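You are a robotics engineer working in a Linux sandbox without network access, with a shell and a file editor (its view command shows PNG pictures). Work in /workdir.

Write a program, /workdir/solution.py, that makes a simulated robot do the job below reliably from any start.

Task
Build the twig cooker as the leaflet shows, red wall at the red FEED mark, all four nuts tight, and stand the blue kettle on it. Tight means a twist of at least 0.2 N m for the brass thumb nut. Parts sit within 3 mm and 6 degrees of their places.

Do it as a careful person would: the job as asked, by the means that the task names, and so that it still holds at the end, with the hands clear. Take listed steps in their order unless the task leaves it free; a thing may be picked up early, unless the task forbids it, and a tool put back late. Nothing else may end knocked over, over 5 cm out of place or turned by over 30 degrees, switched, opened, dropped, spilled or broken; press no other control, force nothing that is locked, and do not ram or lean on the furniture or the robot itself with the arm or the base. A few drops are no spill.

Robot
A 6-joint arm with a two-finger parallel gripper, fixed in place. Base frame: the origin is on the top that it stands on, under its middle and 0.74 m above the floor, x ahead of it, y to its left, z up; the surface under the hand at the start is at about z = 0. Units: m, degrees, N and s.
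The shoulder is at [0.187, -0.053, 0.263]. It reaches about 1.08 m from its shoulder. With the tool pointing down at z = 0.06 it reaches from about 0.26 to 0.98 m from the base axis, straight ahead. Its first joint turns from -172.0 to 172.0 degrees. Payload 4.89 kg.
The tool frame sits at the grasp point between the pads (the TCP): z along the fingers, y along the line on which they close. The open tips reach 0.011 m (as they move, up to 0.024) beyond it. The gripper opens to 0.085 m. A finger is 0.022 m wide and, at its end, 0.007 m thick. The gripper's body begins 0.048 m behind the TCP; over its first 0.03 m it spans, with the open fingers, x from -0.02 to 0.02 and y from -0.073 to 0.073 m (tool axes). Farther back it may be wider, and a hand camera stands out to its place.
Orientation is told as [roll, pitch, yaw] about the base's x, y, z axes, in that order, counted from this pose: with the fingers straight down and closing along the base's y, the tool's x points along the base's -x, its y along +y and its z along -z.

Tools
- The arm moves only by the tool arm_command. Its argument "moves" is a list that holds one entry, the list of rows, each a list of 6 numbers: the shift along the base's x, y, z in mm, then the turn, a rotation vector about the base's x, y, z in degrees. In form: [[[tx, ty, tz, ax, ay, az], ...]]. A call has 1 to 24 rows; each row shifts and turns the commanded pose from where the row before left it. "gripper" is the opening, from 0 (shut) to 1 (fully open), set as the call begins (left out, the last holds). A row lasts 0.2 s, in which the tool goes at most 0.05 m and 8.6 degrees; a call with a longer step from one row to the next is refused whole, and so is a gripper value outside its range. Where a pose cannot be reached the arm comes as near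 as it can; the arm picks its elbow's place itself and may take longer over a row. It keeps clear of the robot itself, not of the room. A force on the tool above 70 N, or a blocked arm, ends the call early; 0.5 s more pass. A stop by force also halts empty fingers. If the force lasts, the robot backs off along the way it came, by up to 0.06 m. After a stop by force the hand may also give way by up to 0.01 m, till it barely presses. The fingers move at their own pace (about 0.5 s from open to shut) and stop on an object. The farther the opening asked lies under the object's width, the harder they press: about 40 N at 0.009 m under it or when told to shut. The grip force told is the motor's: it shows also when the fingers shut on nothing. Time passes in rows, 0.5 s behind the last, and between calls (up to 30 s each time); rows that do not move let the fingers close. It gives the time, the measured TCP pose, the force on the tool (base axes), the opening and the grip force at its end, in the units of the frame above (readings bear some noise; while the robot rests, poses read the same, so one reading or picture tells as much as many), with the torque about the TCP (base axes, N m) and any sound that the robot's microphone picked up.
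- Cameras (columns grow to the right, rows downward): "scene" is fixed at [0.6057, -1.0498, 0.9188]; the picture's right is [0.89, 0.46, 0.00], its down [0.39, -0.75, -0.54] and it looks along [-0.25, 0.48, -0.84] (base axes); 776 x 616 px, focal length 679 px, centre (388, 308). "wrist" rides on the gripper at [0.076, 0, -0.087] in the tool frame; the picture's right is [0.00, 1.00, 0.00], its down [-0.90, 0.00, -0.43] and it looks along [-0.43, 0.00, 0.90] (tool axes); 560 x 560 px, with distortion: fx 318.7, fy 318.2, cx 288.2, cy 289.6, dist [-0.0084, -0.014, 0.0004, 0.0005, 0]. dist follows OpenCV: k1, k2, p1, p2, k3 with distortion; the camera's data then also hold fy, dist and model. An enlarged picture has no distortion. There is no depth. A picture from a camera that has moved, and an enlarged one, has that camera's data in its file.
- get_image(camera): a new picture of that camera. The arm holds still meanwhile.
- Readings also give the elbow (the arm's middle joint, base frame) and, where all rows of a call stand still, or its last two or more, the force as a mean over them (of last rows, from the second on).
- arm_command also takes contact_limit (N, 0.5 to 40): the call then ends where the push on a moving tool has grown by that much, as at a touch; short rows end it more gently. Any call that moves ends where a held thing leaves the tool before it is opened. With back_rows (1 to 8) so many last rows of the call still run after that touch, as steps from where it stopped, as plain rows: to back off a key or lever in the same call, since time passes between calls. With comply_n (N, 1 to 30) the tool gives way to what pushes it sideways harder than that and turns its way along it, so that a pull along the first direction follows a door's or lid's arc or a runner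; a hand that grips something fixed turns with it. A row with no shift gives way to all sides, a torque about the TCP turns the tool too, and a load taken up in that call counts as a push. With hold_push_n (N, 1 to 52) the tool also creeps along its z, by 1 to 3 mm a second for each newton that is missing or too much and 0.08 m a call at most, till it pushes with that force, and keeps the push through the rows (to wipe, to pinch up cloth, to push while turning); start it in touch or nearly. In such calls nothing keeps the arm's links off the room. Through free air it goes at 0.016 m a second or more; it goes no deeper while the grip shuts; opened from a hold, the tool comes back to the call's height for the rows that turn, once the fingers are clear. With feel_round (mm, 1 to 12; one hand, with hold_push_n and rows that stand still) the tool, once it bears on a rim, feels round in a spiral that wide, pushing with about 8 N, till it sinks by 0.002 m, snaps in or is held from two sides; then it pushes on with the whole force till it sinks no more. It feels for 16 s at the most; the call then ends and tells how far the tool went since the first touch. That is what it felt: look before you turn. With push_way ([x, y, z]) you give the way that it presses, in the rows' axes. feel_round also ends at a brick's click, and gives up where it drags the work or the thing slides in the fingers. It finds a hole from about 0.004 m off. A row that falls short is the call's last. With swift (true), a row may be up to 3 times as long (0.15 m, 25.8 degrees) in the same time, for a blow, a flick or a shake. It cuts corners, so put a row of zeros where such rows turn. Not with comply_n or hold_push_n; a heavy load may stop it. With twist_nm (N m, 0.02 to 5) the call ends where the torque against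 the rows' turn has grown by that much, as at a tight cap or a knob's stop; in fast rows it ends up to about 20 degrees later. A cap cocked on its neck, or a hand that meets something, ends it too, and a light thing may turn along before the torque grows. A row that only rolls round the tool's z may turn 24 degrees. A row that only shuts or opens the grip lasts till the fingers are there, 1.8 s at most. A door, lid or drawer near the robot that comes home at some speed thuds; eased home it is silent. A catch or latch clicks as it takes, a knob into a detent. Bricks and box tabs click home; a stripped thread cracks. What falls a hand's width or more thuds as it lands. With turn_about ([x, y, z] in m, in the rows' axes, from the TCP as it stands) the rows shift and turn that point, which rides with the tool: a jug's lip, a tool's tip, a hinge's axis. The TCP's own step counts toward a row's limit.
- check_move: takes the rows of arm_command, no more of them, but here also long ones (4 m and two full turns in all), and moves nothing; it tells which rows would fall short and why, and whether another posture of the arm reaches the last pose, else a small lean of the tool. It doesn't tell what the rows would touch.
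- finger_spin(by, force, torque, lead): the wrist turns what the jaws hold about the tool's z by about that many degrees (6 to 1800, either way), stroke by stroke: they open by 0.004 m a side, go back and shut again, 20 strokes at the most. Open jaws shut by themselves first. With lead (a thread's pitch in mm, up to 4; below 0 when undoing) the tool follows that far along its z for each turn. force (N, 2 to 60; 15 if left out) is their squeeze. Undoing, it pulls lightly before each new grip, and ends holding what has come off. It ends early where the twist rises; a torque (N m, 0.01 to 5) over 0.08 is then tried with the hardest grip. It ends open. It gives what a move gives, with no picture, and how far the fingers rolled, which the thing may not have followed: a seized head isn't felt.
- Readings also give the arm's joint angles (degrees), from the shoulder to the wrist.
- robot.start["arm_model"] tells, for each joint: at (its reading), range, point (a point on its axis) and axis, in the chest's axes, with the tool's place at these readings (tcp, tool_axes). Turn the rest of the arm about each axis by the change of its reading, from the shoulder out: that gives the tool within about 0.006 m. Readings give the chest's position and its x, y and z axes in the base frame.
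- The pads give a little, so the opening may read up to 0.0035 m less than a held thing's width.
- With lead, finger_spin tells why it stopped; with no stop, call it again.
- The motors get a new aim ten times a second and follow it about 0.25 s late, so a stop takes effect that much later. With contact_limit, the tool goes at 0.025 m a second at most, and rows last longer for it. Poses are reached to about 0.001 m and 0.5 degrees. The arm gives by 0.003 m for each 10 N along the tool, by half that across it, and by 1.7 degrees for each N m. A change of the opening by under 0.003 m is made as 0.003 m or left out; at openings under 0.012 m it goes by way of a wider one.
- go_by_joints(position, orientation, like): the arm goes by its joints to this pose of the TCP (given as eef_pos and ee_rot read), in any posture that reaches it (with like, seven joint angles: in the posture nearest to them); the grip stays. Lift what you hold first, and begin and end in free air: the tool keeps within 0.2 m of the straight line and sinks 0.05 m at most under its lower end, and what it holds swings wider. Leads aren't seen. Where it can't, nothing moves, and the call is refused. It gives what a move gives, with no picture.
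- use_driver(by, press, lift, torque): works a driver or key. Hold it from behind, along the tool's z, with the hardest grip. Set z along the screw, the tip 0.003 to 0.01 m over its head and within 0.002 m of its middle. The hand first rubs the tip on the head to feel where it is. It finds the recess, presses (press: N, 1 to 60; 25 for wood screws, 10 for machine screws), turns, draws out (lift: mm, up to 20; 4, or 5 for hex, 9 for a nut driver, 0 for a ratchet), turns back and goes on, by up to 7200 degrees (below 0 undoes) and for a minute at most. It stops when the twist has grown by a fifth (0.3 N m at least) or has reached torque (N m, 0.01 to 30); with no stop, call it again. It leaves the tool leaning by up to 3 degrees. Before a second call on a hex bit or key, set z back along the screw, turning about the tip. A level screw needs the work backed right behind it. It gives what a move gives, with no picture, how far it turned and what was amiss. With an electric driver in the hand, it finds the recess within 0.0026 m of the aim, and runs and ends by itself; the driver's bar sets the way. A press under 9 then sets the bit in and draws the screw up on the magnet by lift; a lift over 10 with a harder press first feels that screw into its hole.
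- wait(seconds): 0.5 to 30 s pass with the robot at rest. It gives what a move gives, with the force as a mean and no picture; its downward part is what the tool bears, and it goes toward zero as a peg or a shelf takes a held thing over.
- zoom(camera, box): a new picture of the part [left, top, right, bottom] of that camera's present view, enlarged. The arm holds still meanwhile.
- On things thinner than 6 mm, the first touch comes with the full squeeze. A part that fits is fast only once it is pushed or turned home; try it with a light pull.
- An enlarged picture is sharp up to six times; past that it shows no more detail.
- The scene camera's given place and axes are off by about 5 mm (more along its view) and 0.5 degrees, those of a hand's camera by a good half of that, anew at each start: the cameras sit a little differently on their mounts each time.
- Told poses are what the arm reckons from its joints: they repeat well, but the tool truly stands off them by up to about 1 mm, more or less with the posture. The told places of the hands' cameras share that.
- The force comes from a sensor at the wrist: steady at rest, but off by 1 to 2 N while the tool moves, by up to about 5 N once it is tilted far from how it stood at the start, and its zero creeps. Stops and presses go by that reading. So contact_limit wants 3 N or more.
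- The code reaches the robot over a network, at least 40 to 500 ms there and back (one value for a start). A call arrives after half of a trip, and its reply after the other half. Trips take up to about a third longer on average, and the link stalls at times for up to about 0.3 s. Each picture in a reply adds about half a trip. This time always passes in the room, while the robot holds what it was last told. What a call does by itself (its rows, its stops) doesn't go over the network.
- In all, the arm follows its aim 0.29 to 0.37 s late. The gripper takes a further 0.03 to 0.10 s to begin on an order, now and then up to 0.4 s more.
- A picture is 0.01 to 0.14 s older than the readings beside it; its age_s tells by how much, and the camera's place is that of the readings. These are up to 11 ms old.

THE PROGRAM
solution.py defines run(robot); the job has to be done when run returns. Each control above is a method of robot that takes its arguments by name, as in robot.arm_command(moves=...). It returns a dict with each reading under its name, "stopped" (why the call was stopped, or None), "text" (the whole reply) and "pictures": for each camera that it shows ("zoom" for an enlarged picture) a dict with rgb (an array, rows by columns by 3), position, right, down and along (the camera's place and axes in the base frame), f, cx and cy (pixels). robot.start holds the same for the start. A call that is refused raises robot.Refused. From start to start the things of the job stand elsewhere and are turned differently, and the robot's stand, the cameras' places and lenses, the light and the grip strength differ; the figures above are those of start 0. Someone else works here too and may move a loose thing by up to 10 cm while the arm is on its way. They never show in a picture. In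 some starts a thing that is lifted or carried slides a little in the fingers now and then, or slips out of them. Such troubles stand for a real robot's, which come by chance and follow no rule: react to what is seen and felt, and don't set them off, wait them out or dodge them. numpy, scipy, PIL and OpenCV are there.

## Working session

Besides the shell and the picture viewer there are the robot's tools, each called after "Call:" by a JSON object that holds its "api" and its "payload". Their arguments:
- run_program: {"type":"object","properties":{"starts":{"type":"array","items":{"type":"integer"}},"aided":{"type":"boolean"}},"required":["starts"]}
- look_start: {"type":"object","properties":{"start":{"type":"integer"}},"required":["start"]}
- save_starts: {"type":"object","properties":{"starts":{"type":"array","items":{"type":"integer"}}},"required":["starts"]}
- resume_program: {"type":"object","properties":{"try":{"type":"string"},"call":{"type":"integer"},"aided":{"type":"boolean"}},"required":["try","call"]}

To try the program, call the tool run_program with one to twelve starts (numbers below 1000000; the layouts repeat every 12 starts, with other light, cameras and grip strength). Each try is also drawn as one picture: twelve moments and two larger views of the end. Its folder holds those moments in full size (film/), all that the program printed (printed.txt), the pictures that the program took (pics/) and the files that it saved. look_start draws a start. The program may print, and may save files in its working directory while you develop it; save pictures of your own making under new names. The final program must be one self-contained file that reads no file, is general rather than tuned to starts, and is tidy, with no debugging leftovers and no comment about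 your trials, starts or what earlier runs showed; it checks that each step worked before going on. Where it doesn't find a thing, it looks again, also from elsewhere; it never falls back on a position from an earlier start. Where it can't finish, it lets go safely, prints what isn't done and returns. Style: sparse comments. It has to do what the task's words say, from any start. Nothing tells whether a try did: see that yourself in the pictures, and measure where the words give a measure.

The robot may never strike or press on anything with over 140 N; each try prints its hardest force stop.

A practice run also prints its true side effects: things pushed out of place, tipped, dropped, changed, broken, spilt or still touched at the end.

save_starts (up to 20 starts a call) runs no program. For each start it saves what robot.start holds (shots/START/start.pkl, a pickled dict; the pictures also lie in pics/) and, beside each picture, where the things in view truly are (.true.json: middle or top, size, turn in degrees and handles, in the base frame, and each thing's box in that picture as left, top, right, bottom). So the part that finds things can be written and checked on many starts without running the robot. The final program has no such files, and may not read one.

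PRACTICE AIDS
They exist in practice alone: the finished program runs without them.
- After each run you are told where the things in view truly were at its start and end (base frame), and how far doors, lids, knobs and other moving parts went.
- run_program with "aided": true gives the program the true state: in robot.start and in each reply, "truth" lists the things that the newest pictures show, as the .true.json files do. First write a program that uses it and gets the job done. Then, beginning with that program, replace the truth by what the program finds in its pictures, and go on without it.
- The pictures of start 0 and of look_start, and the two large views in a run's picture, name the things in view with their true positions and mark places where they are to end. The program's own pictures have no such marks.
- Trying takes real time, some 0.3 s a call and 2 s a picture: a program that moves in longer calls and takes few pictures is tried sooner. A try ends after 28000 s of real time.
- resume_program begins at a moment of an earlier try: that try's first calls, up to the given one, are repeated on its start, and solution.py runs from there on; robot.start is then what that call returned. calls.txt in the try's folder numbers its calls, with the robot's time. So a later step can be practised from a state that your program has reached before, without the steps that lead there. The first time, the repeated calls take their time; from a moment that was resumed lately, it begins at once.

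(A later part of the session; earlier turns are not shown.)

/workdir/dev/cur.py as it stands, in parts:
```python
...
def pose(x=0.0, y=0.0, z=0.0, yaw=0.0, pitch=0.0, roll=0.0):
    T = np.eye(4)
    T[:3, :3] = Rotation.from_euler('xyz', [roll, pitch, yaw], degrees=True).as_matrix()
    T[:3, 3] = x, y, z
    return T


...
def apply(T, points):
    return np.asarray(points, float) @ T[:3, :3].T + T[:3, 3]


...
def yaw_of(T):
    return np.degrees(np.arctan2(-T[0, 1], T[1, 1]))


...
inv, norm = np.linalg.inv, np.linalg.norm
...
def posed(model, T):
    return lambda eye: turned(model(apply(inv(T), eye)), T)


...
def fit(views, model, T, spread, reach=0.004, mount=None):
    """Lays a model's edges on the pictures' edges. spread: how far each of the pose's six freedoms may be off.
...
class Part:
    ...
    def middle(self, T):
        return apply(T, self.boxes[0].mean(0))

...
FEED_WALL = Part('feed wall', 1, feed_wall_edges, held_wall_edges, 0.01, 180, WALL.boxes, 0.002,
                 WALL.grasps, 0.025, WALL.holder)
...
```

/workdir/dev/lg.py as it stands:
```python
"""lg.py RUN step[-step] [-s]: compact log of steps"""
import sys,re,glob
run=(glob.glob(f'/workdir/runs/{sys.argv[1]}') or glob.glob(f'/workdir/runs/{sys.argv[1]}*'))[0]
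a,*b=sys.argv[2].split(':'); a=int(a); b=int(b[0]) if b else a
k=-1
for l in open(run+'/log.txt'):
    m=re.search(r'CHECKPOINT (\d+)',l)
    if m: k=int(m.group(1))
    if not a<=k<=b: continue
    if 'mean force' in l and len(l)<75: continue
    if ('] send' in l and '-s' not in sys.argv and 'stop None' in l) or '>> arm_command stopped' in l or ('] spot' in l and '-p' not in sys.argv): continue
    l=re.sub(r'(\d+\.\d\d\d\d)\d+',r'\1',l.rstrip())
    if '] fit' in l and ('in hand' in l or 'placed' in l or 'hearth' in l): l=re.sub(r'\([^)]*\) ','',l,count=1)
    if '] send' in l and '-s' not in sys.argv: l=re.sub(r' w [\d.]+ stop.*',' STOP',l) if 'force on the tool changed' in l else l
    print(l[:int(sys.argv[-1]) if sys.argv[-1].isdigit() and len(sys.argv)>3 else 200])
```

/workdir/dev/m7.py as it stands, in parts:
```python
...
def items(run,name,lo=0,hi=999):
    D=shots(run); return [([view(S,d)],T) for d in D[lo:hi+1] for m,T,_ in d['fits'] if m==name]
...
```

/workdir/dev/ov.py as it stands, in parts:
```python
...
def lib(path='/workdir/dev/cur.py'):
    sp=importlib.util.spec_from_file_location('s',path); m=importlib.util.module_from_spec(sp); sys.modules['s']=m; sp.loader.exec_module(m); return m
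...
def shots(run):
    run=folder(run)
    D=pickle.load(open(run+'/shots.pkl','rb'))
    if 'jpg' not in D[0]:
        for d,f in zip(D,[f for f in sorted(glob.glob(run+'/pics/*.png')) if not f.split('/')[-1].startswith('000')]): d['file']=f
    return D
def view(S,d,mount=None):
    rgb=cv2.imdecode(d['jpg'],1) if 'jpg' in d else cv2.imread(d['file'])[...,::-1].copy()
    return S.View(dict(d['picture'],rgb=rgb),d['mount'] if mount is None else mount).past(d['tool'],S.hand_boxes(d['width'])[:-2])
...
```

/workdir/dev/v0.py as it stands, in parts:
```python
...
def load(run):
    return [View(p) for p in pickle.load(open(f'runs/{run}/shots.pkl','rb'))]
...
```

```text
DROP rise; trying again
the arm did not get to [ 0.499 -0.729  0.209]: stopped in row 5: the held thing left the tool; the commanded pose is now the measured one; trying again
the fallen bar is out of reach; trying again
the fallen bar is out of reach; trying again
the fallen bar is out of reach; trying again
the fallen bar is out of reach; trying again
the fallen bar is out of reach; trying again
the fallen bar is out of reach; trying again
the fallen bar is out of reach; trying again
the fallen bar is out of reach; trying again
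the fallen bar is out of reach; trying again
the fallen bar is out of reach; trying again
the fallen bar is out of reach; trying again
the fallen bar is out of reach; trying again
the fallen bar is out of reach; trying again
the fallen bar is out of reach; trying again
the fallen bar is out of reach; trying again
the fallen bar is out of reach; trying again
the fallen bar is out of reach; trying again
the fallen bar is out of reach; trying again
the fallen bar is out of reach
^^^^^^^^^^^^^^
  File "solution.py", line 1438, in persist
    raise Trouble('giving up')
<run_path>.Trouble: giving up

start 547: the program ran to its end; ended at 1375 s after 696 calls; force stops 0; side effects: none; picture: runs/040_start547/film.png
truly, at the start (base frame, m): cooker hearth middle [0.323, -0.534, 0.065], turned 97.0 degrees; grooved post middle [0.426, -0.9, 0.062], turned 101.0 degrees; grooved post middle [0.416, -0.85, 0.062], turned 101.0 degrees; grooved post middle [0.357, -0.913, 0.062], turned 101.0 degrees; grooved post middle [0.347, -0.863, 0.062], turned 101.0 degrees; feed wall middle [0.378, -0.72, 0.06], turned 98.0 degrees; vented wall middle [0.329, -0.727, 0.06], turned 98.0 degrees; vented wall middle [0.279, -0.734, 0.06], turned 98.0 degrees; vented wall middle [0.23, -0.741, 0.06], turned 98.0 degrees; ash pan middle [0.441, -0.304, 0.012], turned 84.0 degrees; fire grate middle [0.46, -0.15, 0.014], turned 78.0 degrees; top plate middle [0.235, -0.319, 0.01], turned 79.0 degrees; pot bar middle [0.479, -0.706, 0.022], turned 98.0 degrees; pot bar middle [0.429, -0.713, 0.022], turned 98.0 degrees; blue billy kettle middle [0.299, -0.125, 0.06], turned -179.0 degrees; brass thumb nut middle [0.496, -0.612, 0.009], turned 85.0 degrees
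truly, at the end (base frame, m): cooker hearth middle [0.323, -0.534, 0.065], turned 97.0 degrees; grooved post middle [0.385, -0.592, 0.062], turned 97.0 degrees; grooved post middle [0.24, -0.478, 0.062], turned 96.0 degrees; grooved post middle [0.369, -0.463, 0.062], turned 97.0 degrees; grooved post middle [0.255, -0.607, 0.062], turned 98.0 degrees; feed wall middle [0.377, -0.527, 0.062], turned 97.0 degrees; vented wall middle [0.305, -0.471, 0.062], turned -173.0 degrees; vented wall middle [0.32, -0.6, 0.062], turned -173.0 degrees; vented wall middle [0.247, -0.543, 0.062], turned 97.0 degrees; ash pan middle [0.312, -0.534, 0.024], turned 50.0 degrees; fire grate middle [0.312, -0.535, 0.044], turned 97.0 degrees; top plate middle [0.312, -0.534, 0.121], turned 96.0 degrees; pot bar middle [0.456, -0.674, 0.016], turned 88.0 degrees; pot bar middle [0.428, -0.713, 0.022], turned 97.0 degrees; blue billy kettle middle [0.299, -0.125, 0.06], turned -179.0 degrees; brass thumb nut middle [0.384, -0.592, 0.124], turned 58.0 degrees
the grate is not where it was; trying again
the feed wall is not where it was; trying again
the feed wall is not where it was; trying again
the feed wall is not where it was; trying again
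the feed wall is not where it was; trying again
the feed wall is not where it was; trying again
DROP rise; trying again
DROP carry 2; trying again
the bar with its notch up is not in its place; trying again
(inv(T), eye)), T)
                              ~~~~~^^^^^^^^^^^^^^^^^^^^
TypeError: 'NoneType' object is not callable

start 548: the program ran to its end; ended at 4448 s after 2187 calls; force stops 0; side effects: none; picture: runs/040_start548/film.png
truly, at the start (base frame, m): cooker hearth middle [0.296, -0.52, 0.065], turned 77.0 degrees; grooved post middle [0.38, -0.939, 0.062], turned 69.0 degrees; grooved post middle [0.398, -0.893, 0.062], turned 69.0 degrees; grooved post middle [0.314, -0.914, 0.062], turned 69.0 degrees; grooved post middle [0.332, -0.867, 0.062], turned 69.0 degrees; feed wall middle [0.379, -0.745, 0.06], turned 99.0 degrees; vented wall middle [0.33, -0.753, 0.06], turned 99.0 degrees; vented wall middle [0.28, -0.761, 0.06], turned 99.0 degrees; vented wall middle [0.231, -0.769, 0.06], turned 99.0 degrees; ash pan middle [0.43, -0.321, 0.012], turned 75.0 degrees; fire grate middle [0.419, -0.12, 0.014], turned 103.0 degrees; top plate middle [0.237, -0.3, 0.01], turned 75.0 degrees; pot bar middle [0.479, -0.728, 0.022], turned 99.0 degrees; pot bar middle [0.43, -0.736, 0.022], turned 99.0 degrees; blue billy kettle middle [0.212, -0.092, 0.06], turned -166.0 degrees; brass thumb nut middle [0.499, -0.631, 0.009], turned 87.0 degrees
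truly, at the end (base frame, m): cooker hearth middle [0.296, -0.518, 0.065], turned 77.0 degrees; grooved post middle [0.335, -0.593, 0.062], turned -12.0 degrees; grooved post middle [0.363, -0.466, 0.062], turned 77.0 degrees; grooved post middle [0.236, -0.438, 0.062], turned 77.0 degrees; grooved post middle [0.208, -0.565, 0.062], turned 76.0 degrees; feed wall middle [0.349, -0.529, 0.062], turned 77.0 degrees; vented wall middle [0.301, -0.452, 0.062], turned 167.0 degrees; vented wall middle [0.272, -0.579, 0.062], turned 167.0 degrees; vented wall middle [0.222, -0.501, 0.062], turned 78.0 degrees; ash pan middle [0.287, -0.515, 0.024], turned 45.0 degrees; fire grate middle [0.286, -0.516, 0.044], turned 77.0 degrees; top plate middle [0.285, -0.516, 0.121], turned 77.0 degrees; pot bar middle [0.284, -0.516, 0.135], turned -102.0 degrees; pot bar middle [0.364, -0.672, 0.026], turned 126.0 degrees; blue billy kettle middle [0.212, -0.092, 0.06], turned -166.0 degrees; brass thumb nut middle [0.335, -0.593, 0.124], turned 70.0 degrees
DROP rise; trying again
DROP carry 2; trying again
the bar with its notch up had fallen over; trying again
DROP carry 2; trying again
the bar with its notch down is not to be found; trying again
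the bar with its notch down is not to be found; trying again
the bar with its notch down is not to be found; trying again
the bar with its notch down is not to be found; trying again
the bar with its notch down is not to be found; trying again
the bar with its notch down is not to be found; trying again
the bar with its notch down is not to be found; trying again
the bar with its notch down is not to be found; trying again
the bar with its notch down is not to be found; trying again
the bar with its notch down is not to be found; trying again
the bar with its notch down is not where it was; trying again
the bar with its notch down is not where it was; trying again
the bar with its notch down is not to be found; trying again
the bar with its notch down is not where it was; trying again
the bar with its notch down is not where it was; trying again
the bar with its notch down is not to be found; trying again
the bar with its notch down is not where it was; trying again
the bar with its notch down is not where it was; trying again
the fallen bar is not where it was
^^^^^^^^^^^^^^
  File "solution.py", line 1438, in persist
    raise Trouble('giving up')
<run_path>.Trouble: giving up

start 549: the program ran to its end; ended at 2029 s after 1008 calls; force stops 0; side effects: none; picture: runs/040_start549/film.png
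truly, at the start (base frame, m): cooker hearth middle [0.289, -0.531, 0.065], turned 104.0 degrees; grooved post middle [0.281, -0.898, 0.062], turned 99.0 degrees; grooved post middle [0.273, -0.849, 0.062], turned 99.0 degrees; grooved post middle [0.212, -0.909, 0.062], turned 99.0 degrees; grooved post middle [0.204, -0.86, 0.062], turned 99.0 degrees; feed wall middle [0.345, -0.735, 0.06], turned 83.0 degrees; vented wall middle [0.295, -0.728, 0.06], turned 83.0 degrees; vented wall middle [0.246, -0.722, 0.06], turned 83.0 degrees; vented wall middle [0.196, -0.715, 0.06], turned 83.0 degrees; ash pan middle [0.4, -0.316, 0.012], turned 90.0 degrees; fire grate middle [0.435, -0.122, 0.014], turned 79.0 degrees; top plate middle [0.227, -0.301, 0.01], turned 73.0 degrees; pot bar middle [0.445, -0.748, 0.022], turned 83.0 degrees; pot bar middle [0.395, -0.741, 0.022], turned 83.0 degrees; blue billy kettle middle [0.231, -0.085, 0.06], turned 153.0 degrees; brass thumb nut middle [0.469, -0.635, 0.009], turned 87.0 degrees
truly, at the end (base frame, m): cooker hearth middle [0.288, -0.53, 0.065], turned 104.0 degrees; grooved post middle [0.357, -0.58, 0.062], turned 104.0 degrees; grooved post middle [0.199, -0.485, 0.062], turned 105.0 degrees; grooved post middle [0.325, -0.454, 0.062], turned 105.0 degrees; grooved post middle [0.23, -0.611, 0.062], turned 103.0 degrees; feed wall middle [0.341, -0.517, 0.062], turned 104.0 degrees; vented wall middle [0.263, -0.469, 0.062], turned 14.0 degrees; vented wall middle [0.294, -0.596, 0.062], turned 13.0 degrees; vented wall middle [0.215, -0.548, 0.062], turned 104.0 degrees; ash pan middle [0.277, -0.533, 0.024], turned 55.0 degrees; fire grate middle [0.278, -0.533, 0.044], turned 104.0 degrees; top plate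 middle [0.278, -0.533, 0.121], turned 14.0 degrees; pot bar middle [0.417, -0.741, 0.012], turned 82.0 degrees; pot bar middle [0.394, -0.744, 0.022], turned 83.0 degrees; blue billy kettle middle [0.231, -0.085, 0.06], turned 153.0 degrees; brass thumb nut middle [0.325, -0.454, 0.124], turned 82.0 degrees
manded pose now lies on the row's line, as far along as the tool got; trying again
the arm did not get to [ 0.412 -0.775  0.033]: stopped in row 4: the force on the tool changed by as much as was asked; the commanded pose now lies on the row's line, as far along as the tool got; trying again
the arm did not get to [ 0.417 -0.742  0.033]: stopped in row 5: the force on the tool changed by as much as was asked; the commanded pose now lies on the row's line, as far along as the tool got; trying again
the arm did not get to [ 0.422 -0.709  0.033]: stopped in row 6: the force on the tool changed by as much as was asked; the commanded pose now lies on the row's line, as far along as the tool got; trying again
the arm did not get to [ 0.419 -0.725  0.034]: stopped in row 6: the force on the tool changed by as much as was asked; the commanded pose now lies on the row's line, as far along as the tool got; trying again
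the arm did not get to [ 0.424 -0.692  0.033]: stopped in row 6: the force on the tool changed by as much as was asked; the commanded pose now lies on the row's line, as far along as the tool got; trying again
the arm did not get to [ 0.41  -0.791  0.033]: stopped in row 5: the force on the tool changed by as much as was asked; the commanded pose now lies on the row's line, as far along as the tool got; trying again
the arm did not get to [ 0.417 -0.742  0.033]: stopped in row 5: the force on the tool changed by as much as was asked; the commanded pose now lies on the row's line, as far along as the tool got; trying again
the arm did not get to [ 0.414 -0.758  0.033]: stopped in row 6: the force on the tool changed by as much as was asked; the commanded pose now lies on the row's line, as far along as the tool got; trying again
the arm did not get to [ 0.412 -0.775  0.034]: stopped in row 5: the force on the tool changed by as much as was asked; the commanded pose now lies on the row's line, as far along as the tool got; trying again
the arm did not get to [ 0.419 -0.725  0.034]: stopped in row 6: the force on the tool changed by as much as was asked; the commanded pose now lies on the row's line, as far along as the tool got; trying again
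the arm did not get to [ 0.424 -0.692  0.033]: stopped in row 6: the force on the tool changed by as much as was asked; the commanded pose now lies on the row's line, as far along as the tool got
^^^^^^^^^^^^^^
  File "solution.py", line 1438, in persist
    raise Trouble('giving up')
<run_path>.Trouble: giving up

start 550: the program ran to its end; ended at 5171 s after 2657 calls; force stops 0; side effects: none; picture: runs/040_start550/film.png
truly, at the start (base frame, m): cooker hearth middle [0.293, -0.542, 0.065], turned 85.0 degrees; grooved post middle [0.319, -0.915, 0.062], turned 97.0 degrees; grooved post middle [0.313, -0.866, 0.062], turned 97.0 degrees; grooved post middle [0.25, -0.924, 0.062], turned 97.0 degrees; grooved post middle [0.243, -0.875, 0.062], turned 97.0 degrees; feed wall middle [0.361, -0.732, 0.06], turned 103.0 degrees; vented wall middle [0.312, -0.743, 0.06], turned 103.0 degrees; vented wall middle [0.263, -0.754, 0.06], turned 103.0 degrees; vented wall middle [0.215, -0.765, 0.06], turned 103.0 degrees; ash pan middle [0.42, -0.311, 0.012], turned 102.0 degrees; fire grate middle [0.456, -0.132, 0.014], turned 76.0 degrees; top plate middle [0.246, -0.288, 0.01], turned 95.0 degrees; pot bar middle [0.46, -0.71, 0.022], turned 103.0 degrees; pot bar middle [0.411, -0.721, 0.022], turned 103.0 degrees; blue billy kettle middle [0.198, -0.089, 0.06], turned -158.0 degrees; brass thumb nut middle [0.46, -0.611, 0.009], turned 82.0 degrees
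truly, at the end (base frame, m): cooker hearth middle [0.293, -0.541, 0.065], turned 85.0 degrees; grooved post middle [0.342, -0.61, 0.062], turned 85.0 degrees; grooved post middle [0.223, -0.469, 0.062], turned 85.0 degrees; grooved post middle [0.353, -0.48, 0.062], turned 85.0 degrees; grooved post middle [0.212, -0.599, 0.062], turned 85.0 degrees; feed wall middle [0.347, -0.545, 0.062], turned 85.0 degrees; vented wall middle [0.289, -0.475, 0.062], turned 175.0 degrees; vented wall middle [0.278, -0.605, 0.062], turned 175.0 degrees; ash pan middle [0.283, -0.54, 0.024], turned 77.0 degrees; fire grate middle [0.282, -0.539, 0.044], turned 84.0 degrees; top plate middle [0.282, -0.541, 0.121], turned 85.0 degrees; pot bar middle [0.424, -0.584, 0.009], turned -53.0 degrees; pot bar middle [0.41, -0.721, 0.022], turned 103.0 degrees; blue billy kettle middle [0.198, -0.089, 0.06], turned -158.0 degrees; brass thumb nut middle [0.341, -0.61, 0.124], turned 155.0 degrees; brass thumb nut middle [0.352, -0.481, 0.124], turned 67.0 degrees
DROP rise; trying again
the nut had fallen over; trying again
DROP carry 0; trying again
the bar with its notch up is not to be found; trying again
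the bar with its notch up is not to be found; trying again
the bar with its notch up is not to be found; trying again
the bar with its notch up is not to be found; trying again
the bar with its notch up is not to be found; trying again
the bar with its notch up is not to be found; trying again
the bar with its notch up is not to be found; trying again
the bar with its notch up is not to be found; trying again
the bar with its notch up is not to be found; trying again
the bar with its notch up is not to be found; trying again
the bar with its notch up is not to be found; trying again
the bar with its notch up is not to be found; trying again
the bar with its notch up is not to be found; trying again
the bar with its notch up is not to be found; trying again
the bar with its notch up is not to be found; trying again
the bar with its notch up is not to be found; trying again
the bar with its notch up is not to be found; trying again
the bar with its notch up is not to be found; trying again
the bar with its notch up is not to be found
^^^^^^^^^^^^^^
  File "solution.py", line 1438, in persist
    raise Trouble('giving up')
<run_path>.Trouble: giving up

start 551: the program ran to its end; ended at 1298 s after 618 calls; force stops 0; side effects: none; picture: runs/040_start551/film.png
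truly, at the start (base frame, m): cooker hearth middle [0.305, -0.512, 0.065], turned 115.0 degrees; grooved post middle [0.371, -0.902, 0.062], turned 117.0 degrees; grooved post middle [0.348, -0.857, 0.062], turned 117.0 degrees; grooved post middle [0.308, -0.934, 0.062], turned 117.0 degrees; grooved post middle [0.286, -0.889, 0.062], turned 117.0 degrees; feed wall middle [0.343, -0.736, 0.06], turned 94.0 degrees; vented wall middle [0.293, -0.74, 0.06], turned 94.0 degrees; vented wall middle [0.244, -0.744, 0.06], turned 94.0 degrees; vented wall middle [0.194, -0.748, 0.06], turned 94.0 degrees; ash pan middle [0.44, -0.315, 0.012], turned 90.0 degrees; fire grate middle [0.456, -0.174, 0.014], turned 81.0 degrees; top plate middle [0.255, -0.282, 0.01], turned 96.0 degrees; pot bar middle [0.444, -0.728, 0.022], turned 94.0 degrees; pot bar middle [0.394, -0.732, 0.022], turned 94.0 degrees; blue billy kettle middle [0.214, -0.095, 0.06], turned 160.0 degrees; brass thumb nut middle [0.494, -0.617, 0.009], turned 97.0 degrees
truly, at the end (base frame, m): cooker hearth middle [0.305, -0.512, 0.065], turned 115.0 degrees; grooved post middle [0.327, -0.43, 0.062], turned 116.0 degrees; grooved post middle [0.264, -0.603, 0.062], turned 115.0 degrees; grooved post middle [0.382, -0.548, 0.062], turned 114.0 degrees; grooved post middle [0.209, -0.485, 0.062], turned 115.0 degrees; feed wall middle [0.355, -0.488, 0.062], turned 115.0 degrees; vented wall middle [0.269, -0.458, 0.062], turned 25.0 degrees; vented wall middle [0.323, -0.575, 0.062], turned 25.0 degrees; ash pan middle [0.296, -0.516, 0.024], turned 64.0 degrees; fire grate middle [0.295, -0.517, 0.044], turned 115.0 degrees; top plate middle [0.295, -0.516, 0.121], turned 25.0 degrees; pot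 bar middle [0.425, -0.73, 0.016], turned 94.0 degrees; pot bar middle [0.394, -0.732, 0.022], turned 94.0 degrees; blue billy kettle middle [0.214, -0.095, 0.06], turned 160.0 degrees; brass thumb nut middle [0.382, -0.548, 0.124], turned 69.0 degrees; brass thumb nut middle [0.327, -0.43, 0.124], turned 27.0 degrees
the top plate is not where it was; trying again
DROP carry 0; trying again
the nut is not in its place; trying again
DROP rise; trying again
(inv(T), eye)), T)
                              ~~~~~^^^^^^^^^^^^^^^^^^^^
TypeError: 'NoneType' object is not callable
```

```bash
cd /workdir && python dev/lg.py 040_start547 9 -p 150 | awk '/spot/{n++; if(n>2) next} !/spot/{n=0} {print}' | grep -v truth | head -50
```

```text
[290 546s] CHECKPOINT 9
[290 546s] plan feed wall 0.09 (0.00 0.00 95.00 | 180.00 0.00 -0.00) (0.00 -65.00 12.00 | 0.00 0.00 0.00)
[292 549s] fit feed_wall_edges (377.55 -719.91 10.45 | -0.00 0.00 97.86) 0.8 shot 94  TRUE [ 0.4 -0.1  0.1] tilt 1
[294 552s] fit feed_wall_edges (378.44 -719.84 10.47 | -0.00 0.00 97.02) 0.45 shot 95  TRUE [-0.4 -0.2  0. ] tilt 1
[294 552s] TROUBLE the feed wall is not where it was
[305 572s] spot kettle (310.03 -124.31 0.42 | -0.00 0.00 -179.30) 0.94 1.42
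[305 572s] spot kettle (422.93 -678.32 -0.06 | 0.00 0.00 -84.83) 0.35 0.52
[305 572s] plan feed wall 3.69 (-3.42 0.00 94.40 | 180.00 -20.00 -0.00) (0.00 -65.00 12.00 | 0.00 0.00 0.00)
[307 580s] fit feed_wall_edges (376.56 -711.94 10.60 | 0.01 0.00 97.94) 0.64 shot 101  TRUE [ 1.4 -8.1 -0.1] tilt 1
[309 584s] fit feed_wall_edges (376.48 -711.95 10.58 | 0.01 0.00 97.87) 0.55 shot 102  TRUE [ 1.5 -8.1 -0.1] tilt 1
[311 587s] fit feed_wall_edges (376.41 -711.96 10.66 | 0.00 0.00 97.90) 0.48 shot 103  TRUE [ 1.6 -8.  -0.2] tilt 1
[311 587s] TROUBLE the feed wall is not where it was
[322 606s] spot kettle (310.19 -124.37 0.44 | -0.00 -0.00 -179.37) 0.92 1.4
[322 606s] spot kettle (124.42 -1158.71 0.07 | -0.00 -0.00 78.15) 0.43 0.6
[322 606s] plan feed wall 3.72 (3.42 -0.00 94.40 | 180.00 20.00 -0.00) (0.00 -65.00 12.00 | 0.00 0.00 0.00)
[324 614s] fit feed_wall_edges (378.60 -719.82 10.33 | -0.00 0.00 98.99) 0.43 shot 109  TRUE [-0.6 -0.2  0.2] tilt 1
[324 614s] TROUBLE the feed wall is not where it was
[335 632s] spot kettle (310.03 -124.24 0.21 | -0.00 0.00 -179.45) 0.96 1.44
[335 632s] spot kettle (123.38 -1159.41 0.12 | -0.00 -0.00 81.88) 0.43 0.59
[335 632s] plan feed wall 10.09 (0.00 0.00 95.00 | 180.00 0.00 -0.00) (0.00 -65.00 12.00 | 0.00 0.00 0.00)
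[337 640s] fit feed_wall_edges (377.53 -719.98 10.57 | -0.00 0.00 97.90) 0.55 shot 115  TRUE [ 0.5 -0.  -0.1] tilt 1
[339 644s] fit feed_wall_edges (378.29 -720.00 10.65 | -0.00 0.00 96.98) 0.48 shot 116  TRUE [-0.3 -0.  -0.2] tilt 1
[339 644s] TROUBLE the feed wall is not where it was
[350 663s] spot kettle (310.28 -124.12 0.40 | -0.00 0.00 -179.12) 0.96 1.45
[350 663s] spot kettle (299.46 -124.45 0.12 | 0.00 0.00 -2.23) 0.36 0.54
[350 663s] plan feed wall 13.69 (-3.42 0.00 94.40 | 180.00 -20.00 -0.00) (0.00 -65.00 12.00 | 0.00 0.00 0.00)
[352 670s] fit feed_wall_edges (377.38 -720.12 10.52 | 0.00 0.00 97.92) 0.57 shot 122  TRUE [ 0.6  0.1 -0. ] tilt 1
[354 674s] fit feed_wall_edges (378.37 -720.02 10.38 | 0.00 0.00 96.80) 0.43 shot 123  TRUE [-0.4  0.   0.1] tilt 1
[354 674s] TROUBLE the feed wall is not where it was
[366 694s] spot kettle (310.18 -124.08 0.18 | -0.00 0.00 -179.27) 0.92 1.4
[366 694s] spot kettle (423.03 -681.59 0.03 | 0.00 0.00 -84.56) 0.42 0.6
[366 694s] plan feed wall 13.72 (3.42 -0.00 94.40 | 180.00 20.00 -0.00) (0.00 -65.00 12.00 | 0.00 0.00 0.00)
[368 701s] fit feed_wall_edges (378.49 -720.16 10.24 | 0.00 0.00 96.70) 0.61 shot 129  TRUE [-0.5  0.2  0.3] tilt 1
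[370 705s] fit feed_wall_edges (378.87 -720.00 10.31 | 0.00 0.00 96.28) 0.52 shot 130  TRUE [-0.9 -0.   0.2] tilt 1
[372 708s] fit feed_wall_edges (378.27 -719.95 10.58 | -0.00 0.00 96.69) 0.52 shot 131  TRUE [-0.3 -0.1 -0.1] tilt 1
[373 710s] hold vs nominal (0.73 -0.75 -0.46 | -0.00 0.00 -0.28) grip 32.4 0.002
[375 712s] fit held_wall_edges 1.0 shot 132 in hand (-0.00 0.89 2.27 | 0.02 -0.00 0.21) TRUE [-1.5 -0.2 -0.8] tilt 0
[379 718s] fit held_wall_edges 0.94 shot 133 in hand (4.12 -0.14 8.04 | -0.07 0.00 0.11) TRUE [-0.9 -1.8 -6.4] tilt 3
[380 718s] fit hearth_edges 0.86 shot 134 hearth (0.60 -0.14 -0.06 | 0.00 0.00 0.08)
[383 724s] lined up 3 [ 0.0038 -0.157   0.0128] [-0.0169  0.0681 -0.2387]
[384 724s] fit held_wall_edges 0.97 shot 135 in hand (4.10 0.17 8.84 | -0.05 -0.00 -0.07) TRUE [-1.  -1.4 -6.4] tilt 3
[386 734s] send 24 {'contact_limit': 4} [ 0.3772 -0.5249  0.2085] F [-1.5  0.2 -0.3] M [0.16, -0.21, 0.06] STOP
[386 734s] bottom (0.38 -65.74 113.39 | -0.09 -0.01 0.32)
[387 743s]    >> arm_command mean force: [-1.25, -0.58, 0.03] | the tool went since the first touch: [0.0002, -0.0001, -0.0724]
[388 748s] send 24 {'contact_limit': 6} [ 0.3773 -0.5252  0.1177] F [-1.1 -1.5 -2.4] M [0.17, -0.17, 0.05] STOP
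[388 748s] bottom (1.72 -65.95 22.56 | -0.18 -1.01 -0.25)
[391 750s] fit feed_wall_edges 1.0 shot 136 placed (-0.00 -0.87 0.10 | -0.22 0.00 -0.18) TRUE [-0.5 -0.3 -0.5] tilt 0
[391 750s] NOTE second look
[393 753s] fit feed_wall_edges 1.0 shot 137 placed (-0.01 -0.87 -0.22 | -0.23 0.07 -0.18) TRUE [-0.5 -0.3 -0.2] tilt 0
```

```bash
cd /workdir && for n in 542 544 545 546 547 548 549 550 551; do echo "== $n"; grep -A400 'CHECKPOINT 15' runs/040_start$n/log.txt | grep "truth \[" | tail -1 | cut -c1-150; done; python dev/lg.py 040_start546 15 -p 150 | awk '/spot/{n++; if(n>2) next} !/spot/{n=0} {print}' | sed -n 8,22p
```

```text
== 542
[691 1412s] truth [('pot bar', [0.279, -0.48, 0.016], 1.0, 69)]
== 544
[767 1435s] truth [('pot bar', [0.297, -0.69, 0.012], 89.0, 90)]
== 545
[734 1462s] truth [('pot bar', [0.53, -0.08, 0.015], 31.0, 108)]
== 546
[673 1323s] truth [('pot bar', [0.472, -0.738, 0.012], 93.0, 90), ('pot bar', [0.448, -0.735, 0.022], 98.0, 180)]
== 547
[684 1351s] truth [('pot bar', [0.456, -0.674, 0.016], 88.0, 68), ('pot bar', [0.428, -0.713, 0.022], 97.0, 180)]
== 548
[664 1327s] truth [('pot bar', [0.364, -0.672, 0.026], 126.0, 95)]
== 549
[759 1464s] truth [('pot bar', [0.417, -0.741, 0.012], 82.0, 90), ('pot bar', [0.394, -0.742, 0.022], 83.0, 180)]
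== 550
[594 1176s] truth [('pot bar', [0.424, -0.584, 0.009], -53.0, 96), ('pot bar', [0.41, -0.721, 0.022], 103.0, 180)]
== 551
[606 1272s] truth [('pot bar', [0.425, -0.73, 0.016], 94.0, 111), ('pot bar', [0.394, -0.732, 0.022], 94.0, 180)]
[573 1145s] fit held_bar_edges 1.0 shot 175 in hand (-0.01 0.83 4.58 | 0.09 0.00 -0.05) TRUE [-1.5  0.6  0.1] tilt 0
[574 1147s] send 6 {} [ 0.4985 -0.7283  0.1829] F [-0.9 -0.3 -0.5] M [0.03, -0.17, 0.04] w 0.0 stop stopped in row 5: the held thing left the tool; th
[574 1147s] TROUBLE the arm did not get to [ 0.499 -0.729  0.209]: stopped in row 5: the held thing left the tool; the commanded pose is now the measu
[577 1150s] truth [('pot bar', [0.472, -0.738, 0.012], 93.0, 90), ('pot bar', [0.448, -0.735, 0.022], 98.0, 180)]
[584 1163s] spot bar with its notch up (460.98 -738.62 11.56 | 90.57 0.00 93.19) 1.0 1.49
[584 1163s] spot bar with its notch up (449.01 -735.34 9.97 | -0.00 -0.00 -82.46) 1.0 1.49
[584 1163s] NOTE examined bar with its notch up [91]
[584 1163s] fit <lambda> (460.98 -738.62 11.56 | 90.57 0.00 93.19) None shot 179
[587 1170s] fit flat_bar_edges (472.97 -737.60 9.61 | 0.57 0.00 93.22) 1.0 shot 180  TRUE [-1.1 -0.4 -9.6] tilt 90
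[587 1170s] notch [1. 1. 1. 1. 1. 1. 1. 1. 1. 1. 1. 1. 1. 1. 1. 1. 1. 1. 1.]
[587 1170s] notch [1.  1.  1.  1.  1.  1.  1.  0.6 0.4 0.4 0.4 0.5 1.  1.  1.  1.  1.  1.  1. ]
[587 1170s] TROUBLE the fallen bar is out of reach
[589 1171s] truth [('pot bar', [0.472, -0.738, 0.012], 93.0, 90), ('pot bar', [0.448, -0.735, 0.022], 98.0, 180)]
[596 1183s] spot bar with its notch up (449.06 -735.57 9.79 | -0.00 -0.00 -82.40) 1.0 1.47
[596 1183s] spot bar with its notch up (460.93 -738.84 11.27 | 89.95 -0.00 93.16) 0.96 1.45
```

```bash
cd /workdir && python dev/ov.py 040_start547 94 95 101 102 109 131; for r in runs/040*/log.txt runs/032*/log.txt runs/024*/log.txt; do echo -n "$(dirname $r | cut -c6-): "; grep 'fit feed_wall_edges' $r | grep -v placed | sed -E 's/.*\) ([0-9.]+) shot.*/\1/' | tr '\n' ' '; echo -n " | "; grep 'fit wall_edges' $r | grep -v placed | sed -E 's/.*\) ([0-9.]+) shot.*/\1/' | sort -n | head -3 | tr '\n' ' '; echo; done
```

```text
040_start540: 0.95 1.0 1.0  | 0.8 0.82 0.89 
040_start541: 1.0 0.93 1.0  | 0.91 1.0 1.0 
040_start542: 1.0 1.0 1.0  | 0.82 0.86 0.89 
040_start543: 1.0 1.0 0.82  | 0.95 0.95 1.0 
040_start544: 1.0 1.0 1.0  | 0.93 0.98 0.98 
040_start545: 1.0 0.95 0.86  | 0.91 0.95 0.98 
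040_start546: 0.89 1.0 1.0  | 0.93 0.95 0.98 
040_start547: 0.8 0.45 0.64 0.55 0.48 0.43 0.55 0.48 0.57 0.43 0.61 0.52 0.52  | 0.93 0.95 0.95 
040_start548: 0.95 1.0 0.75  | 0.95 0.95 0.98 
040_start549: 1.0 1.0 1.0  | 0.86 0.93 0.93 
040_start550: 0.86 0.98 0.91  | 0.89 0.95 1.0 
040_start551: 1.0 1.0 1.0  | 0.93 0.95 0.95 
032_start408: 0.95 1.0 1.0  | 0.84 0.89 0.91 
032_start415: 0.95 1.0 1.0  | 0.91 0.93 0.98 
032_start417: 1.0 1.0 1.0  | 0.93 0.93 0.95 
032_start419: 0.93 1.0 0.82  | 0.82 0.98 0.98 
024_start204: 1.0 1.0 1.0  | 0.84 0.84 0.89 
024_start205: 1.0 1.0 1.0  | 0.86 0.93 0.95 
024_start206: 1.0 1.0 1.0  | 0.81 0.86 0.95 
024_start207: 1.0 1.0 1.0  | 0.95 0.95 0.98 
024_start208: 1.0 1.0 1.0  | 0.9 0.98 0.98 
024_start209: 1.0 0.93 1.0  | 0.95 0.95 0.98 
024_start210: 1.0 0.91 0.98  | 0.95 0.95 0.98 
024_start211: 1.0 0.82 1.0  | 0.39 0.64 0.73 
024_start212: 1.0 1.0 1.0  | 0.91 0.95 1.0 
024_start213: 0.95 0.91 0.95  | 0.89 0.95 0.95 
024_start214: 1.0 1.0 1.0  | 0.98 0.98 1.0 
024_start215: 1.0 1.0 1.0  | 0.95 0.98 1.0 
```

View /workdir/v/a.png

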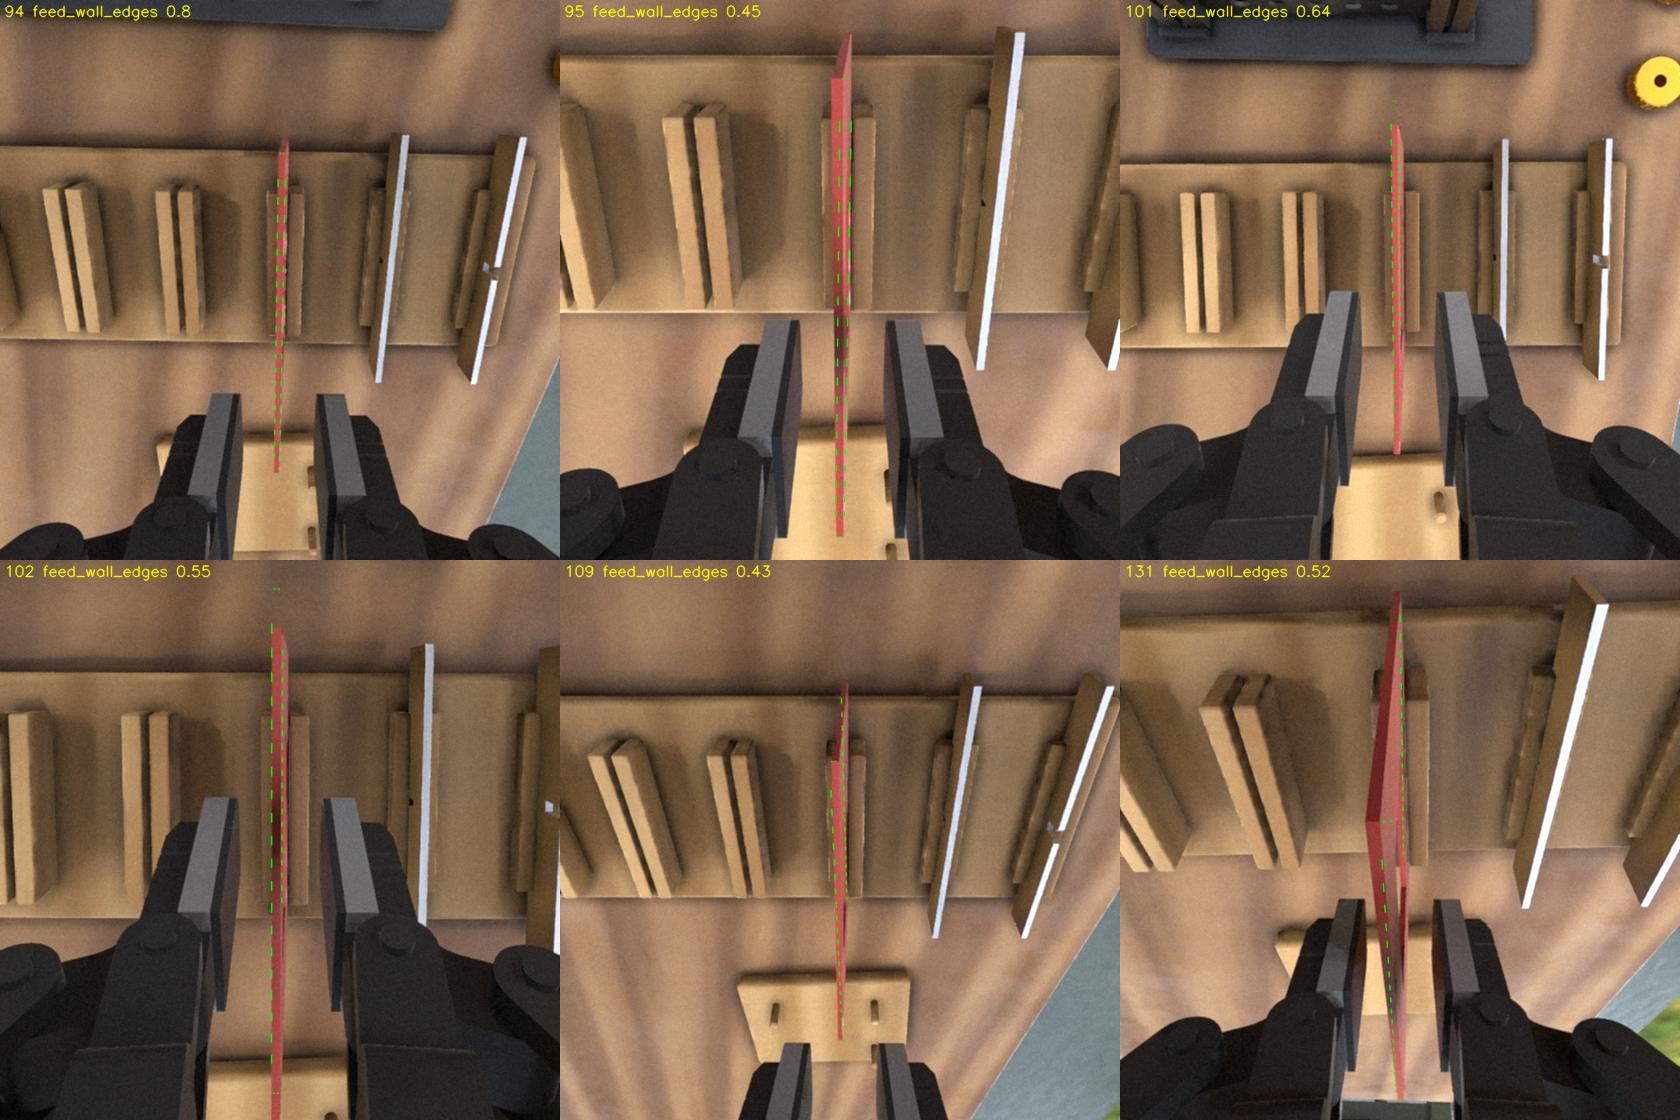

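```bash
cd /workdir && cat > dev/fw.py <<'EOF'
import sys,glob; sys.path.insert(0,'/workdir/dev')
from ov import *
S=lib()
for run in ['040_start547','040_start548','040_start543','040_start550','040_start545','040_start546','032_start419','024_start211','024_start204']:
    D=shots(run); prev=None
    for k,d in enumerate(D):
        for m,T,sh in d['fits']:
            if m=='feed_wall_edges' and T[2,3]<0.0115 and sh is not None and abs(d['width']-0.018)<0.004 and k<135 and np.linalg.norm(d['tool'][:2,3]-T[:2,3])<0.05:
                v=view(S,d); out=[]
                for lean in (0.01,1,2):
                    P=T; flat=S.pose(*S.FEED_WALL.middle(P),S.yaw_of(P))
                    model=S.posed(S.feed_wall_edges,S.inv(flat)@P)
                    A,s=S.fit([v],model,flat,(0.005,0.005,0.0005,lean,0.01,3),0.0065)
                    A=A@S.inv(flat)@P
                    out.append(f'{s:.2f} top {S.apply(A,(0,0,0.09))[:2]*1000} yaw {S.yaw_of(A):.1f} lean {np.degrees(A[2,1]):.2f}')
                print(run[4:],k,f'{sh:.2f}',' | '.join(out))
EOF
python dev/fw.py 2>&1 | sed -E 's/([0-9]+\.[0-9])[0-9]{2,}/\1/g' | cut -c1-200
```

```text
start547 94 0.80 0.84 top [ 377.5 -719.9] yaw 97.9 lean -0.00 | 0.84 top [ 377.5 -719.9] yaw 97.9 lean 0.01 | 0.84 top [ 377.5 -719.9] yaw 97.9 lean 0.03
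start547 95 0.45 0.48 top [ 378.4 -719.8] yaw 97.0 lean -0.00 | 0.48 top [ 378.4 -719.8] yaw 97.0 lean -0.00 | 0.48 top [ 378.4 -719.8] yaw 97.0 lean -0.00
start547 101 0.64 0.84 top [ 377.6 -719.7] yaw 97.9 lean 0.01 | 0.91 top [ 376.8 -711.9] yaw 97.9 lean -1.24 | 0.91 top [ 376.8 -711.9] yaw 97.9 lean -1.25
start547 102 0.55 0.57 top [ 376.4 -711.9] yaw 97.9 lean 0.01 | 0.91 top [ 376.6 -711.9] yaw 97.8 lean -1.08 | 0.91 top [ 376.6 -711.9] yaw 97.8 lean -1.09
start547 103 0.48 0.33 top [ 377.9 -711.7] yaw 97.0 lean 0.00 | 0.86 top [ 376.5 -711.9] yaw 97.8 lean -0.96 | 0.86 top [ 376.5 -711.9 ] yaw 97.8 lean -0.97
start547 109 0.43 0.43 top [ 378.5 -719.8] yaw 98.9 lean -0.01 | 0.98 top [ 378.0 -719.9] yaw 97.7 lean -1.16 | 0.98 top [ 378.0 -719.9] yaw 97.7 lean -1.17
start547 115 0.55 0.55 top [ 377.5 -719.9] yaw 97.9 lean -0.00 | 0.95 top [ 377.6 -719.8] yaw 97.8 lean -0.94 | 0.95 top [ 377.6 -719.8] yaw 97.8 lean -0.94
start547 116 0.48 0.48 top [ 378.3 -719.9] yaw 96.9 lean -0.00 | 0.48 top [ 378.3 -719.9] yaw 96.9 lean -0.00 | 0.48 top [ 378.3 -719.9] yaw 96.9 lean -0.00
start547 122 0.57 0.59 top [ 377.3  -720.0] yaw 97.9 lean 0.01 | 1.00 top [ 377.6 -720.0] yaw 97.9 lean -1.22 | 1.00 top [ 377.6 -720.0] yaw 97.9 lean -1.22
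start547 123 0.43 0.43 top [ 378.4 -720.0] yaw 96.7 lean 0.00 | 0.43 top [ 378.4 -720.0] yaw 96.7 lean 0.00 | 0.43 top [ 378.4  -720.0] yaw 96.7 lean 0.00
start547 129 0.61 0.55 top [ 377.5  -720.0] yaw 97.8 lean 0.00 | 0.95 top [ 377.5 -720.0] yaw 97.9 lean -0.04 | 0.95 top [ 377.5 -720.0] yaw 97.9 lean -0.16
start547 130 0.52 0.52 top [ 378.8 -719.9] yaw 96.3 lean 0.00 | 0.89 top [ 377.7 -719.7] yaw 97.7 lean -1.03 | 0.89 top [ 377.7 -719.7] yaw 97.7 lean -1.04
start547 131 0.52 0.70 top [ 377.4 -719.8] yaw 97.8 lean -0.01 | 0.84 top [ 377.5 -720.0 ] yaw 97.7 lean -0.40 | 0.84 top [ 377.5 -720.0] yaw 97.7 lean -0.41
start548 83 0.95 0.98 top [ 380.5 -743.6] yaw 99.6 lean -0.00 | 0.98 top [ 380.5 -743.6 ] yaw 99.6 lean 0.00 | 0.98 top [ 380.5 -743.6] yaw 99.6 lean 0.00
start548 84 1.00 1.00 top [ 380.5 -743.6] yaw 99.5 lean 0.01 | 1.00 top [ 380.6 -743.6] yaw 99.4 lean 0.18 | 1.00 top [ 380.6 -743.6] yaw 99.4 lean 0.18
start548 85 0.75 0.75 top [ 380.6 -743.9] yaw 99.5 lean 0.01 | 0.86 top [ 380.5 -743.9] yaw 99.5 lean 0.44 | 0.86 top [ 380.5  -743.9] yaw 99.5 lean 0.44
start543 87 1.00 0.98 top [420.1 -69.7] yaw 37.0 lean -0.00 | 0.98 top [420.1 -69.7] yaw 37.0 lean -0.06 | 0.98 top [420.1 -69.7] yaw 37.0 lean -0.06
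start543 88 1.00 0.98 top [420.2  -69.6] yaw 36.9 lean -0.01 | 0.98 top [420.2 -69.6] yaw 37.0 lean -0.20 | 0.98 top [420.2 -69.6] yaw 37.0 lean -0.20
start543 89 0.82 0.84 top [420.3 -69.7] yaw 36.9 lean -0.01 | 0.89 top [420.2 -69.7] yaw 36.9 lean -0.33 | 0.89 top [420.2 -69.7] yaw 36.9 lean -0.33
start550 83 0.86 0.86 top [ 361.8 -731.3] yaw 102.5 lean -0.00 | 0.86 top [ 361.8 -731.3] yaw 102.5 lean -0.02 | 0.86 top [ 361.8 -731.3] yaw 102.5 lean -0.02
start550 84 0.98 0.93 top [ 361.9 -731.1] yaw 102.7 lean -0.01 | 0.98 top [ 361.9 -731.1] yaw 102.7 lean -0.31 | 0.98 top [ 361.9  -731.1] yaw 102.7 lean -0.31
start550 85 0.91 0.93 top [ 361.9 -731.1] yaw 102.6 lean -0.01 | 0.93 top [ 361.9 -731.1] yaw 102.6 lean 0.04 | 0.93 top [ 361.9 -731.1] yaw 102.6 lean 0.04
start545 84 1.00 1.00 top [438.8 -52.1] yaw 43.8 lean 0.00 | 1.00 top [438.8 -52.1] yaw 43.8 lean 0.00 | 1.00 top [438.8 -52.1] yaw 43.8 lean -0.00
start545 85 0.95 0.95 top [438.7 -52.1] yaw 43.7 lean 0.00 | 0.95 top [438.7 -52.1] yaw 43.7 lean 0.00 | 0.95 top [438.7 -52.1] yaw 43.7 lean -0.00
start545 86 0.86 0.86 top [438.9 -52.0 ] yaw 43.8 lean 0.00 | 0.86 top [438.9  -52.0] yaw 43.8 lean 0.01 | 0.86 top [438.9 -52.0] yaw 43.8 lean 0.02
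start546 84 0.89 0.89 top [ 399.1 -741.1 ] yaw 97.0 lean -0.01 | 0.98 top [ 399.1 -741.1] yaw 96.9 lean -0.30 | 0.98 top [ 399.1 -741.1] yaw 96.9 lean -0.30
start546 85 1.00 1.00 top [ 399.3 -741.2] yaw 97.0 lean -0.01 | 1.00 top [ 399.39  -741.2] yaw 97.0 lean -0.01 | 1.00 top [ 399.3 -741.2] yaw 97.0 lean -0.03
start546 86 1.00 1.00 top [ 399.4 -741.0] yaw 96.9 lean -0.01 | 1.00 top [ 399.4 -741.0] yaw 96.9 lean 0.00 | 1.00 top [ 399.4 -741.0] yaw 96.9 lean 0.03
start419 100 0.93 0.93 top [ 343.2 -735.4 ] yaw 94.4 lean -0.00 | 0.93 top [ 343.2 -735.4] yaw 94.4 lean -0.03 | 0.93 top [ 343.2  -735.4] yaw 94.4 lean -0.03
start419 101 1.00 1.00 top [ 343.3 -735.6] yaw 94.4 lean -0.01 | 1.00 top [ 343.3 -735.5] yaw 94.4 lean -0.09 | 1.00 top [ 343.3 -735.5] yaw 94.4 lean -0.09
start419 102 0.82 0.84 top [ 343.1 -735.7 ] yaw 94.3 lean -0.01 | 0.84 top [ 343.1 -735.72  ] yaw 94.3 lean -0.06 | 0.84 top [ 343.1 -735.7] yaw 94.3 lean -0.06
start211 95 1.00 1.00 top [ 378.6 -719.3] yaw 98.2 lean 0.00 | 1.00 top [ 378.6 -719.3] yaw 98.2 lean 0.07 | 1.00 top [ 378.6 -719.3] yaw 98.2 lean 0.07
start211 96 0.82 0.82 top [ 378.4  -719.2] yaw 98.2 lean -0.00 | 0.86 top [ 378.4 -719.27  ] yaw 98.1 lean -0.17 | 0.86 top [ 378.4 -719.2] yaw 98.1 lean -0.18
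start211 97 1.00 1.00 top [ 378.5 -719.8] yaw 98.3 lean -0.01 | 1.00 top [ 378.5 -719.8] yaw 98.3 lean -0.10 | 1.00 top [ 378.5 -719.8] yaw 98.3 lean -0.10
start204 83 1.00 1.00 top [ 392.7 -727.4] yaw 85.5 lean -0.00 | 1.00 top [ 392.7 -727.4] yaw 85.5 lean 0.01 | 1.00 top [ 392.7 -727.4] yaw 85.5 lean 0.01
start204 84 1.00 1.00 top [ 392.6 -727.3] yaw 85.6 lean -0.00 | 1.00 top [ 392.6 -727.3] yaw 85.6 lean -0.00 | 1.00 top [ 392.6 -727.3] yaw 85.6 lean -0.00
start204 85 1.00 1.00 top [ 392.7 -727.6] yaw 85.6 lean -0.00 | 1.00 top [ 392.7  -727.6] yaw 85.6 lean -0.02 | 1.00 top [ 392.7 -727.6] yaw 85.6 lean -0.06
```

```bash
cd /workdir && python - <<'EOF'
import pickle,glob
s=pickle.load(open(sorted(glob.glob('shots/*/start.pkl'))[0],'rb'))
m=s['arm_model']
print({k:v for k,v in m.items() if k!='joints'} if isinstance(m,dict) else type(m))
for j in (m['joints'] if isinstance(m,dict) and 'joints' in m else m): print(j)
print(s['text'][:900])
EOF
python dev/ov.py 040_start545 $(grep -A300 'CHECKPOINT 16' runs/040_start545/log.txt | grep -m1 -n 'NOTE examined' >/dev/null; echo) 2>/dev/null; for n in 542 545 547 548 550 551; do echo == $n; grep -A3000 'DROP' runs/040_start$n/log.txt | grep -A2000 'CHECKPOINT 1[56]' | grep 'NOTE examined\|DROP' | head -6 | cut -c1-100; done
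```

```text
{'at': [-112.65, 12.14, 0.0, 91.66, 103.83, 89.99, -112.69], 'range': [[-170.0, 170.0], [-95.0, 112.0], [0.0, 0.0], [2.0, 164.0], [-66.0, 273.0], [-170.0, 170.0], [-175.0, 175.0]], 'point': [[0.06, 0.0, 0.0], [0.1874, -0.0531, 0.0], [0.1874, -0.0531, 0.0], [0.032, -0.0852, 0.4155], [-0.1146, -0.4365, 0.322], [0.0026, -0.4854, 0.322], [-0.0359, -0.5778, 0.2221]], 'axis': [[0.0, 0.0, 1.0], [0.9229, -0.3851, 0.0], [0.0, 0.0, 0.0], [0.9229, -0.3851, 0.0], [-0.9229, 0.3851, 0.0], [0.3852, 0.9229, -0.0005], [0.0, -0.0005, -1.0]], 'slides': [False, False, False, False, False, False, False], 'tcp': [-0.0359, -0.5778, 0.08], 'tool_axes': [[-1.0, -0.0007, 0.0], [-0.0007, 1.0, -0.0005], [0.0, -0.0005, -1.0]]}
at
range
point
axis
slides
tcp
tool_axes
time_s: 0.0
eef_pos: [-0.0358, -0.5777, 0.3429]
ee_rot: [0.0, 0.0, 0.0]
wrist_force: [0.0, 0.0, 0.0]
torque: [0.0, 0.0, 0.0]
grip_width: 0.0852
gripper_force: 0.1
joint angles: [-112.7, 12.1, 0.0, 91.7, 103.8, 90.0, -112.7]
elbow: [0.0321, -0.0849, 0.6789]
chest position: [-0.0001, 0.0, 0.2631]
chest axes: [[1.0, 0.0, 0.0], [0.0, 1.0, 0.0], [0.0, 0.0, 1.0]]
== 542
[635 1314s] TROUBLE DROP rise
[645 1327s] NOTE examined bar with its notch up [0]
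[688 1409s] TROUBLE DROP carry 0
[698 1425s] NOTE examined bar with its notch down [69]
== 545
[575 1165s] TROUBLE DROP rise
[585 1179s] NOTE examined bar with its notch up [90]
[614 1240s] NOTE examined bar with its notch up [90]
[652 1312s] TROUBLE DROP carry 1
[662 1327s] NOTE examined bar with its notch down []
[702 1402s] NOTE examined bar with its notch down []
== 547
[674 1340s] TROUBLE DROP carry 2
[691 1363s] NOTE examined bar with its notch up [69]
== 548
[583 1175s] TROUBLE DROP carry 2
[593 1191s] NOTE examined bar with its notch up [90]
[621 1251s] NOTE examined bar with its notch up [90]
[661 1325s] TROUBLE DROP carry 2
[671 1341s] NOTE examined bar with its notch down []
[729 1463s] NOTE examined bar with its notch down []
== 550
[591 1174s] TROUBLE DROP carry 0
[601 1189s] NOTE examined bar with its notch up []
[637 1254s] NOTE examined bar with its notch up []
[675 1319s] NOTE examined bar with its notch up []
[682 1337s] NOTE examined bar with its notch up []
[688 1351s] NOTE examined bar with its notch up []
== 551
[603 1269s] TROUBLE DROP rise
[613 1286s] NOTE examined bar with its notch up [69]
```

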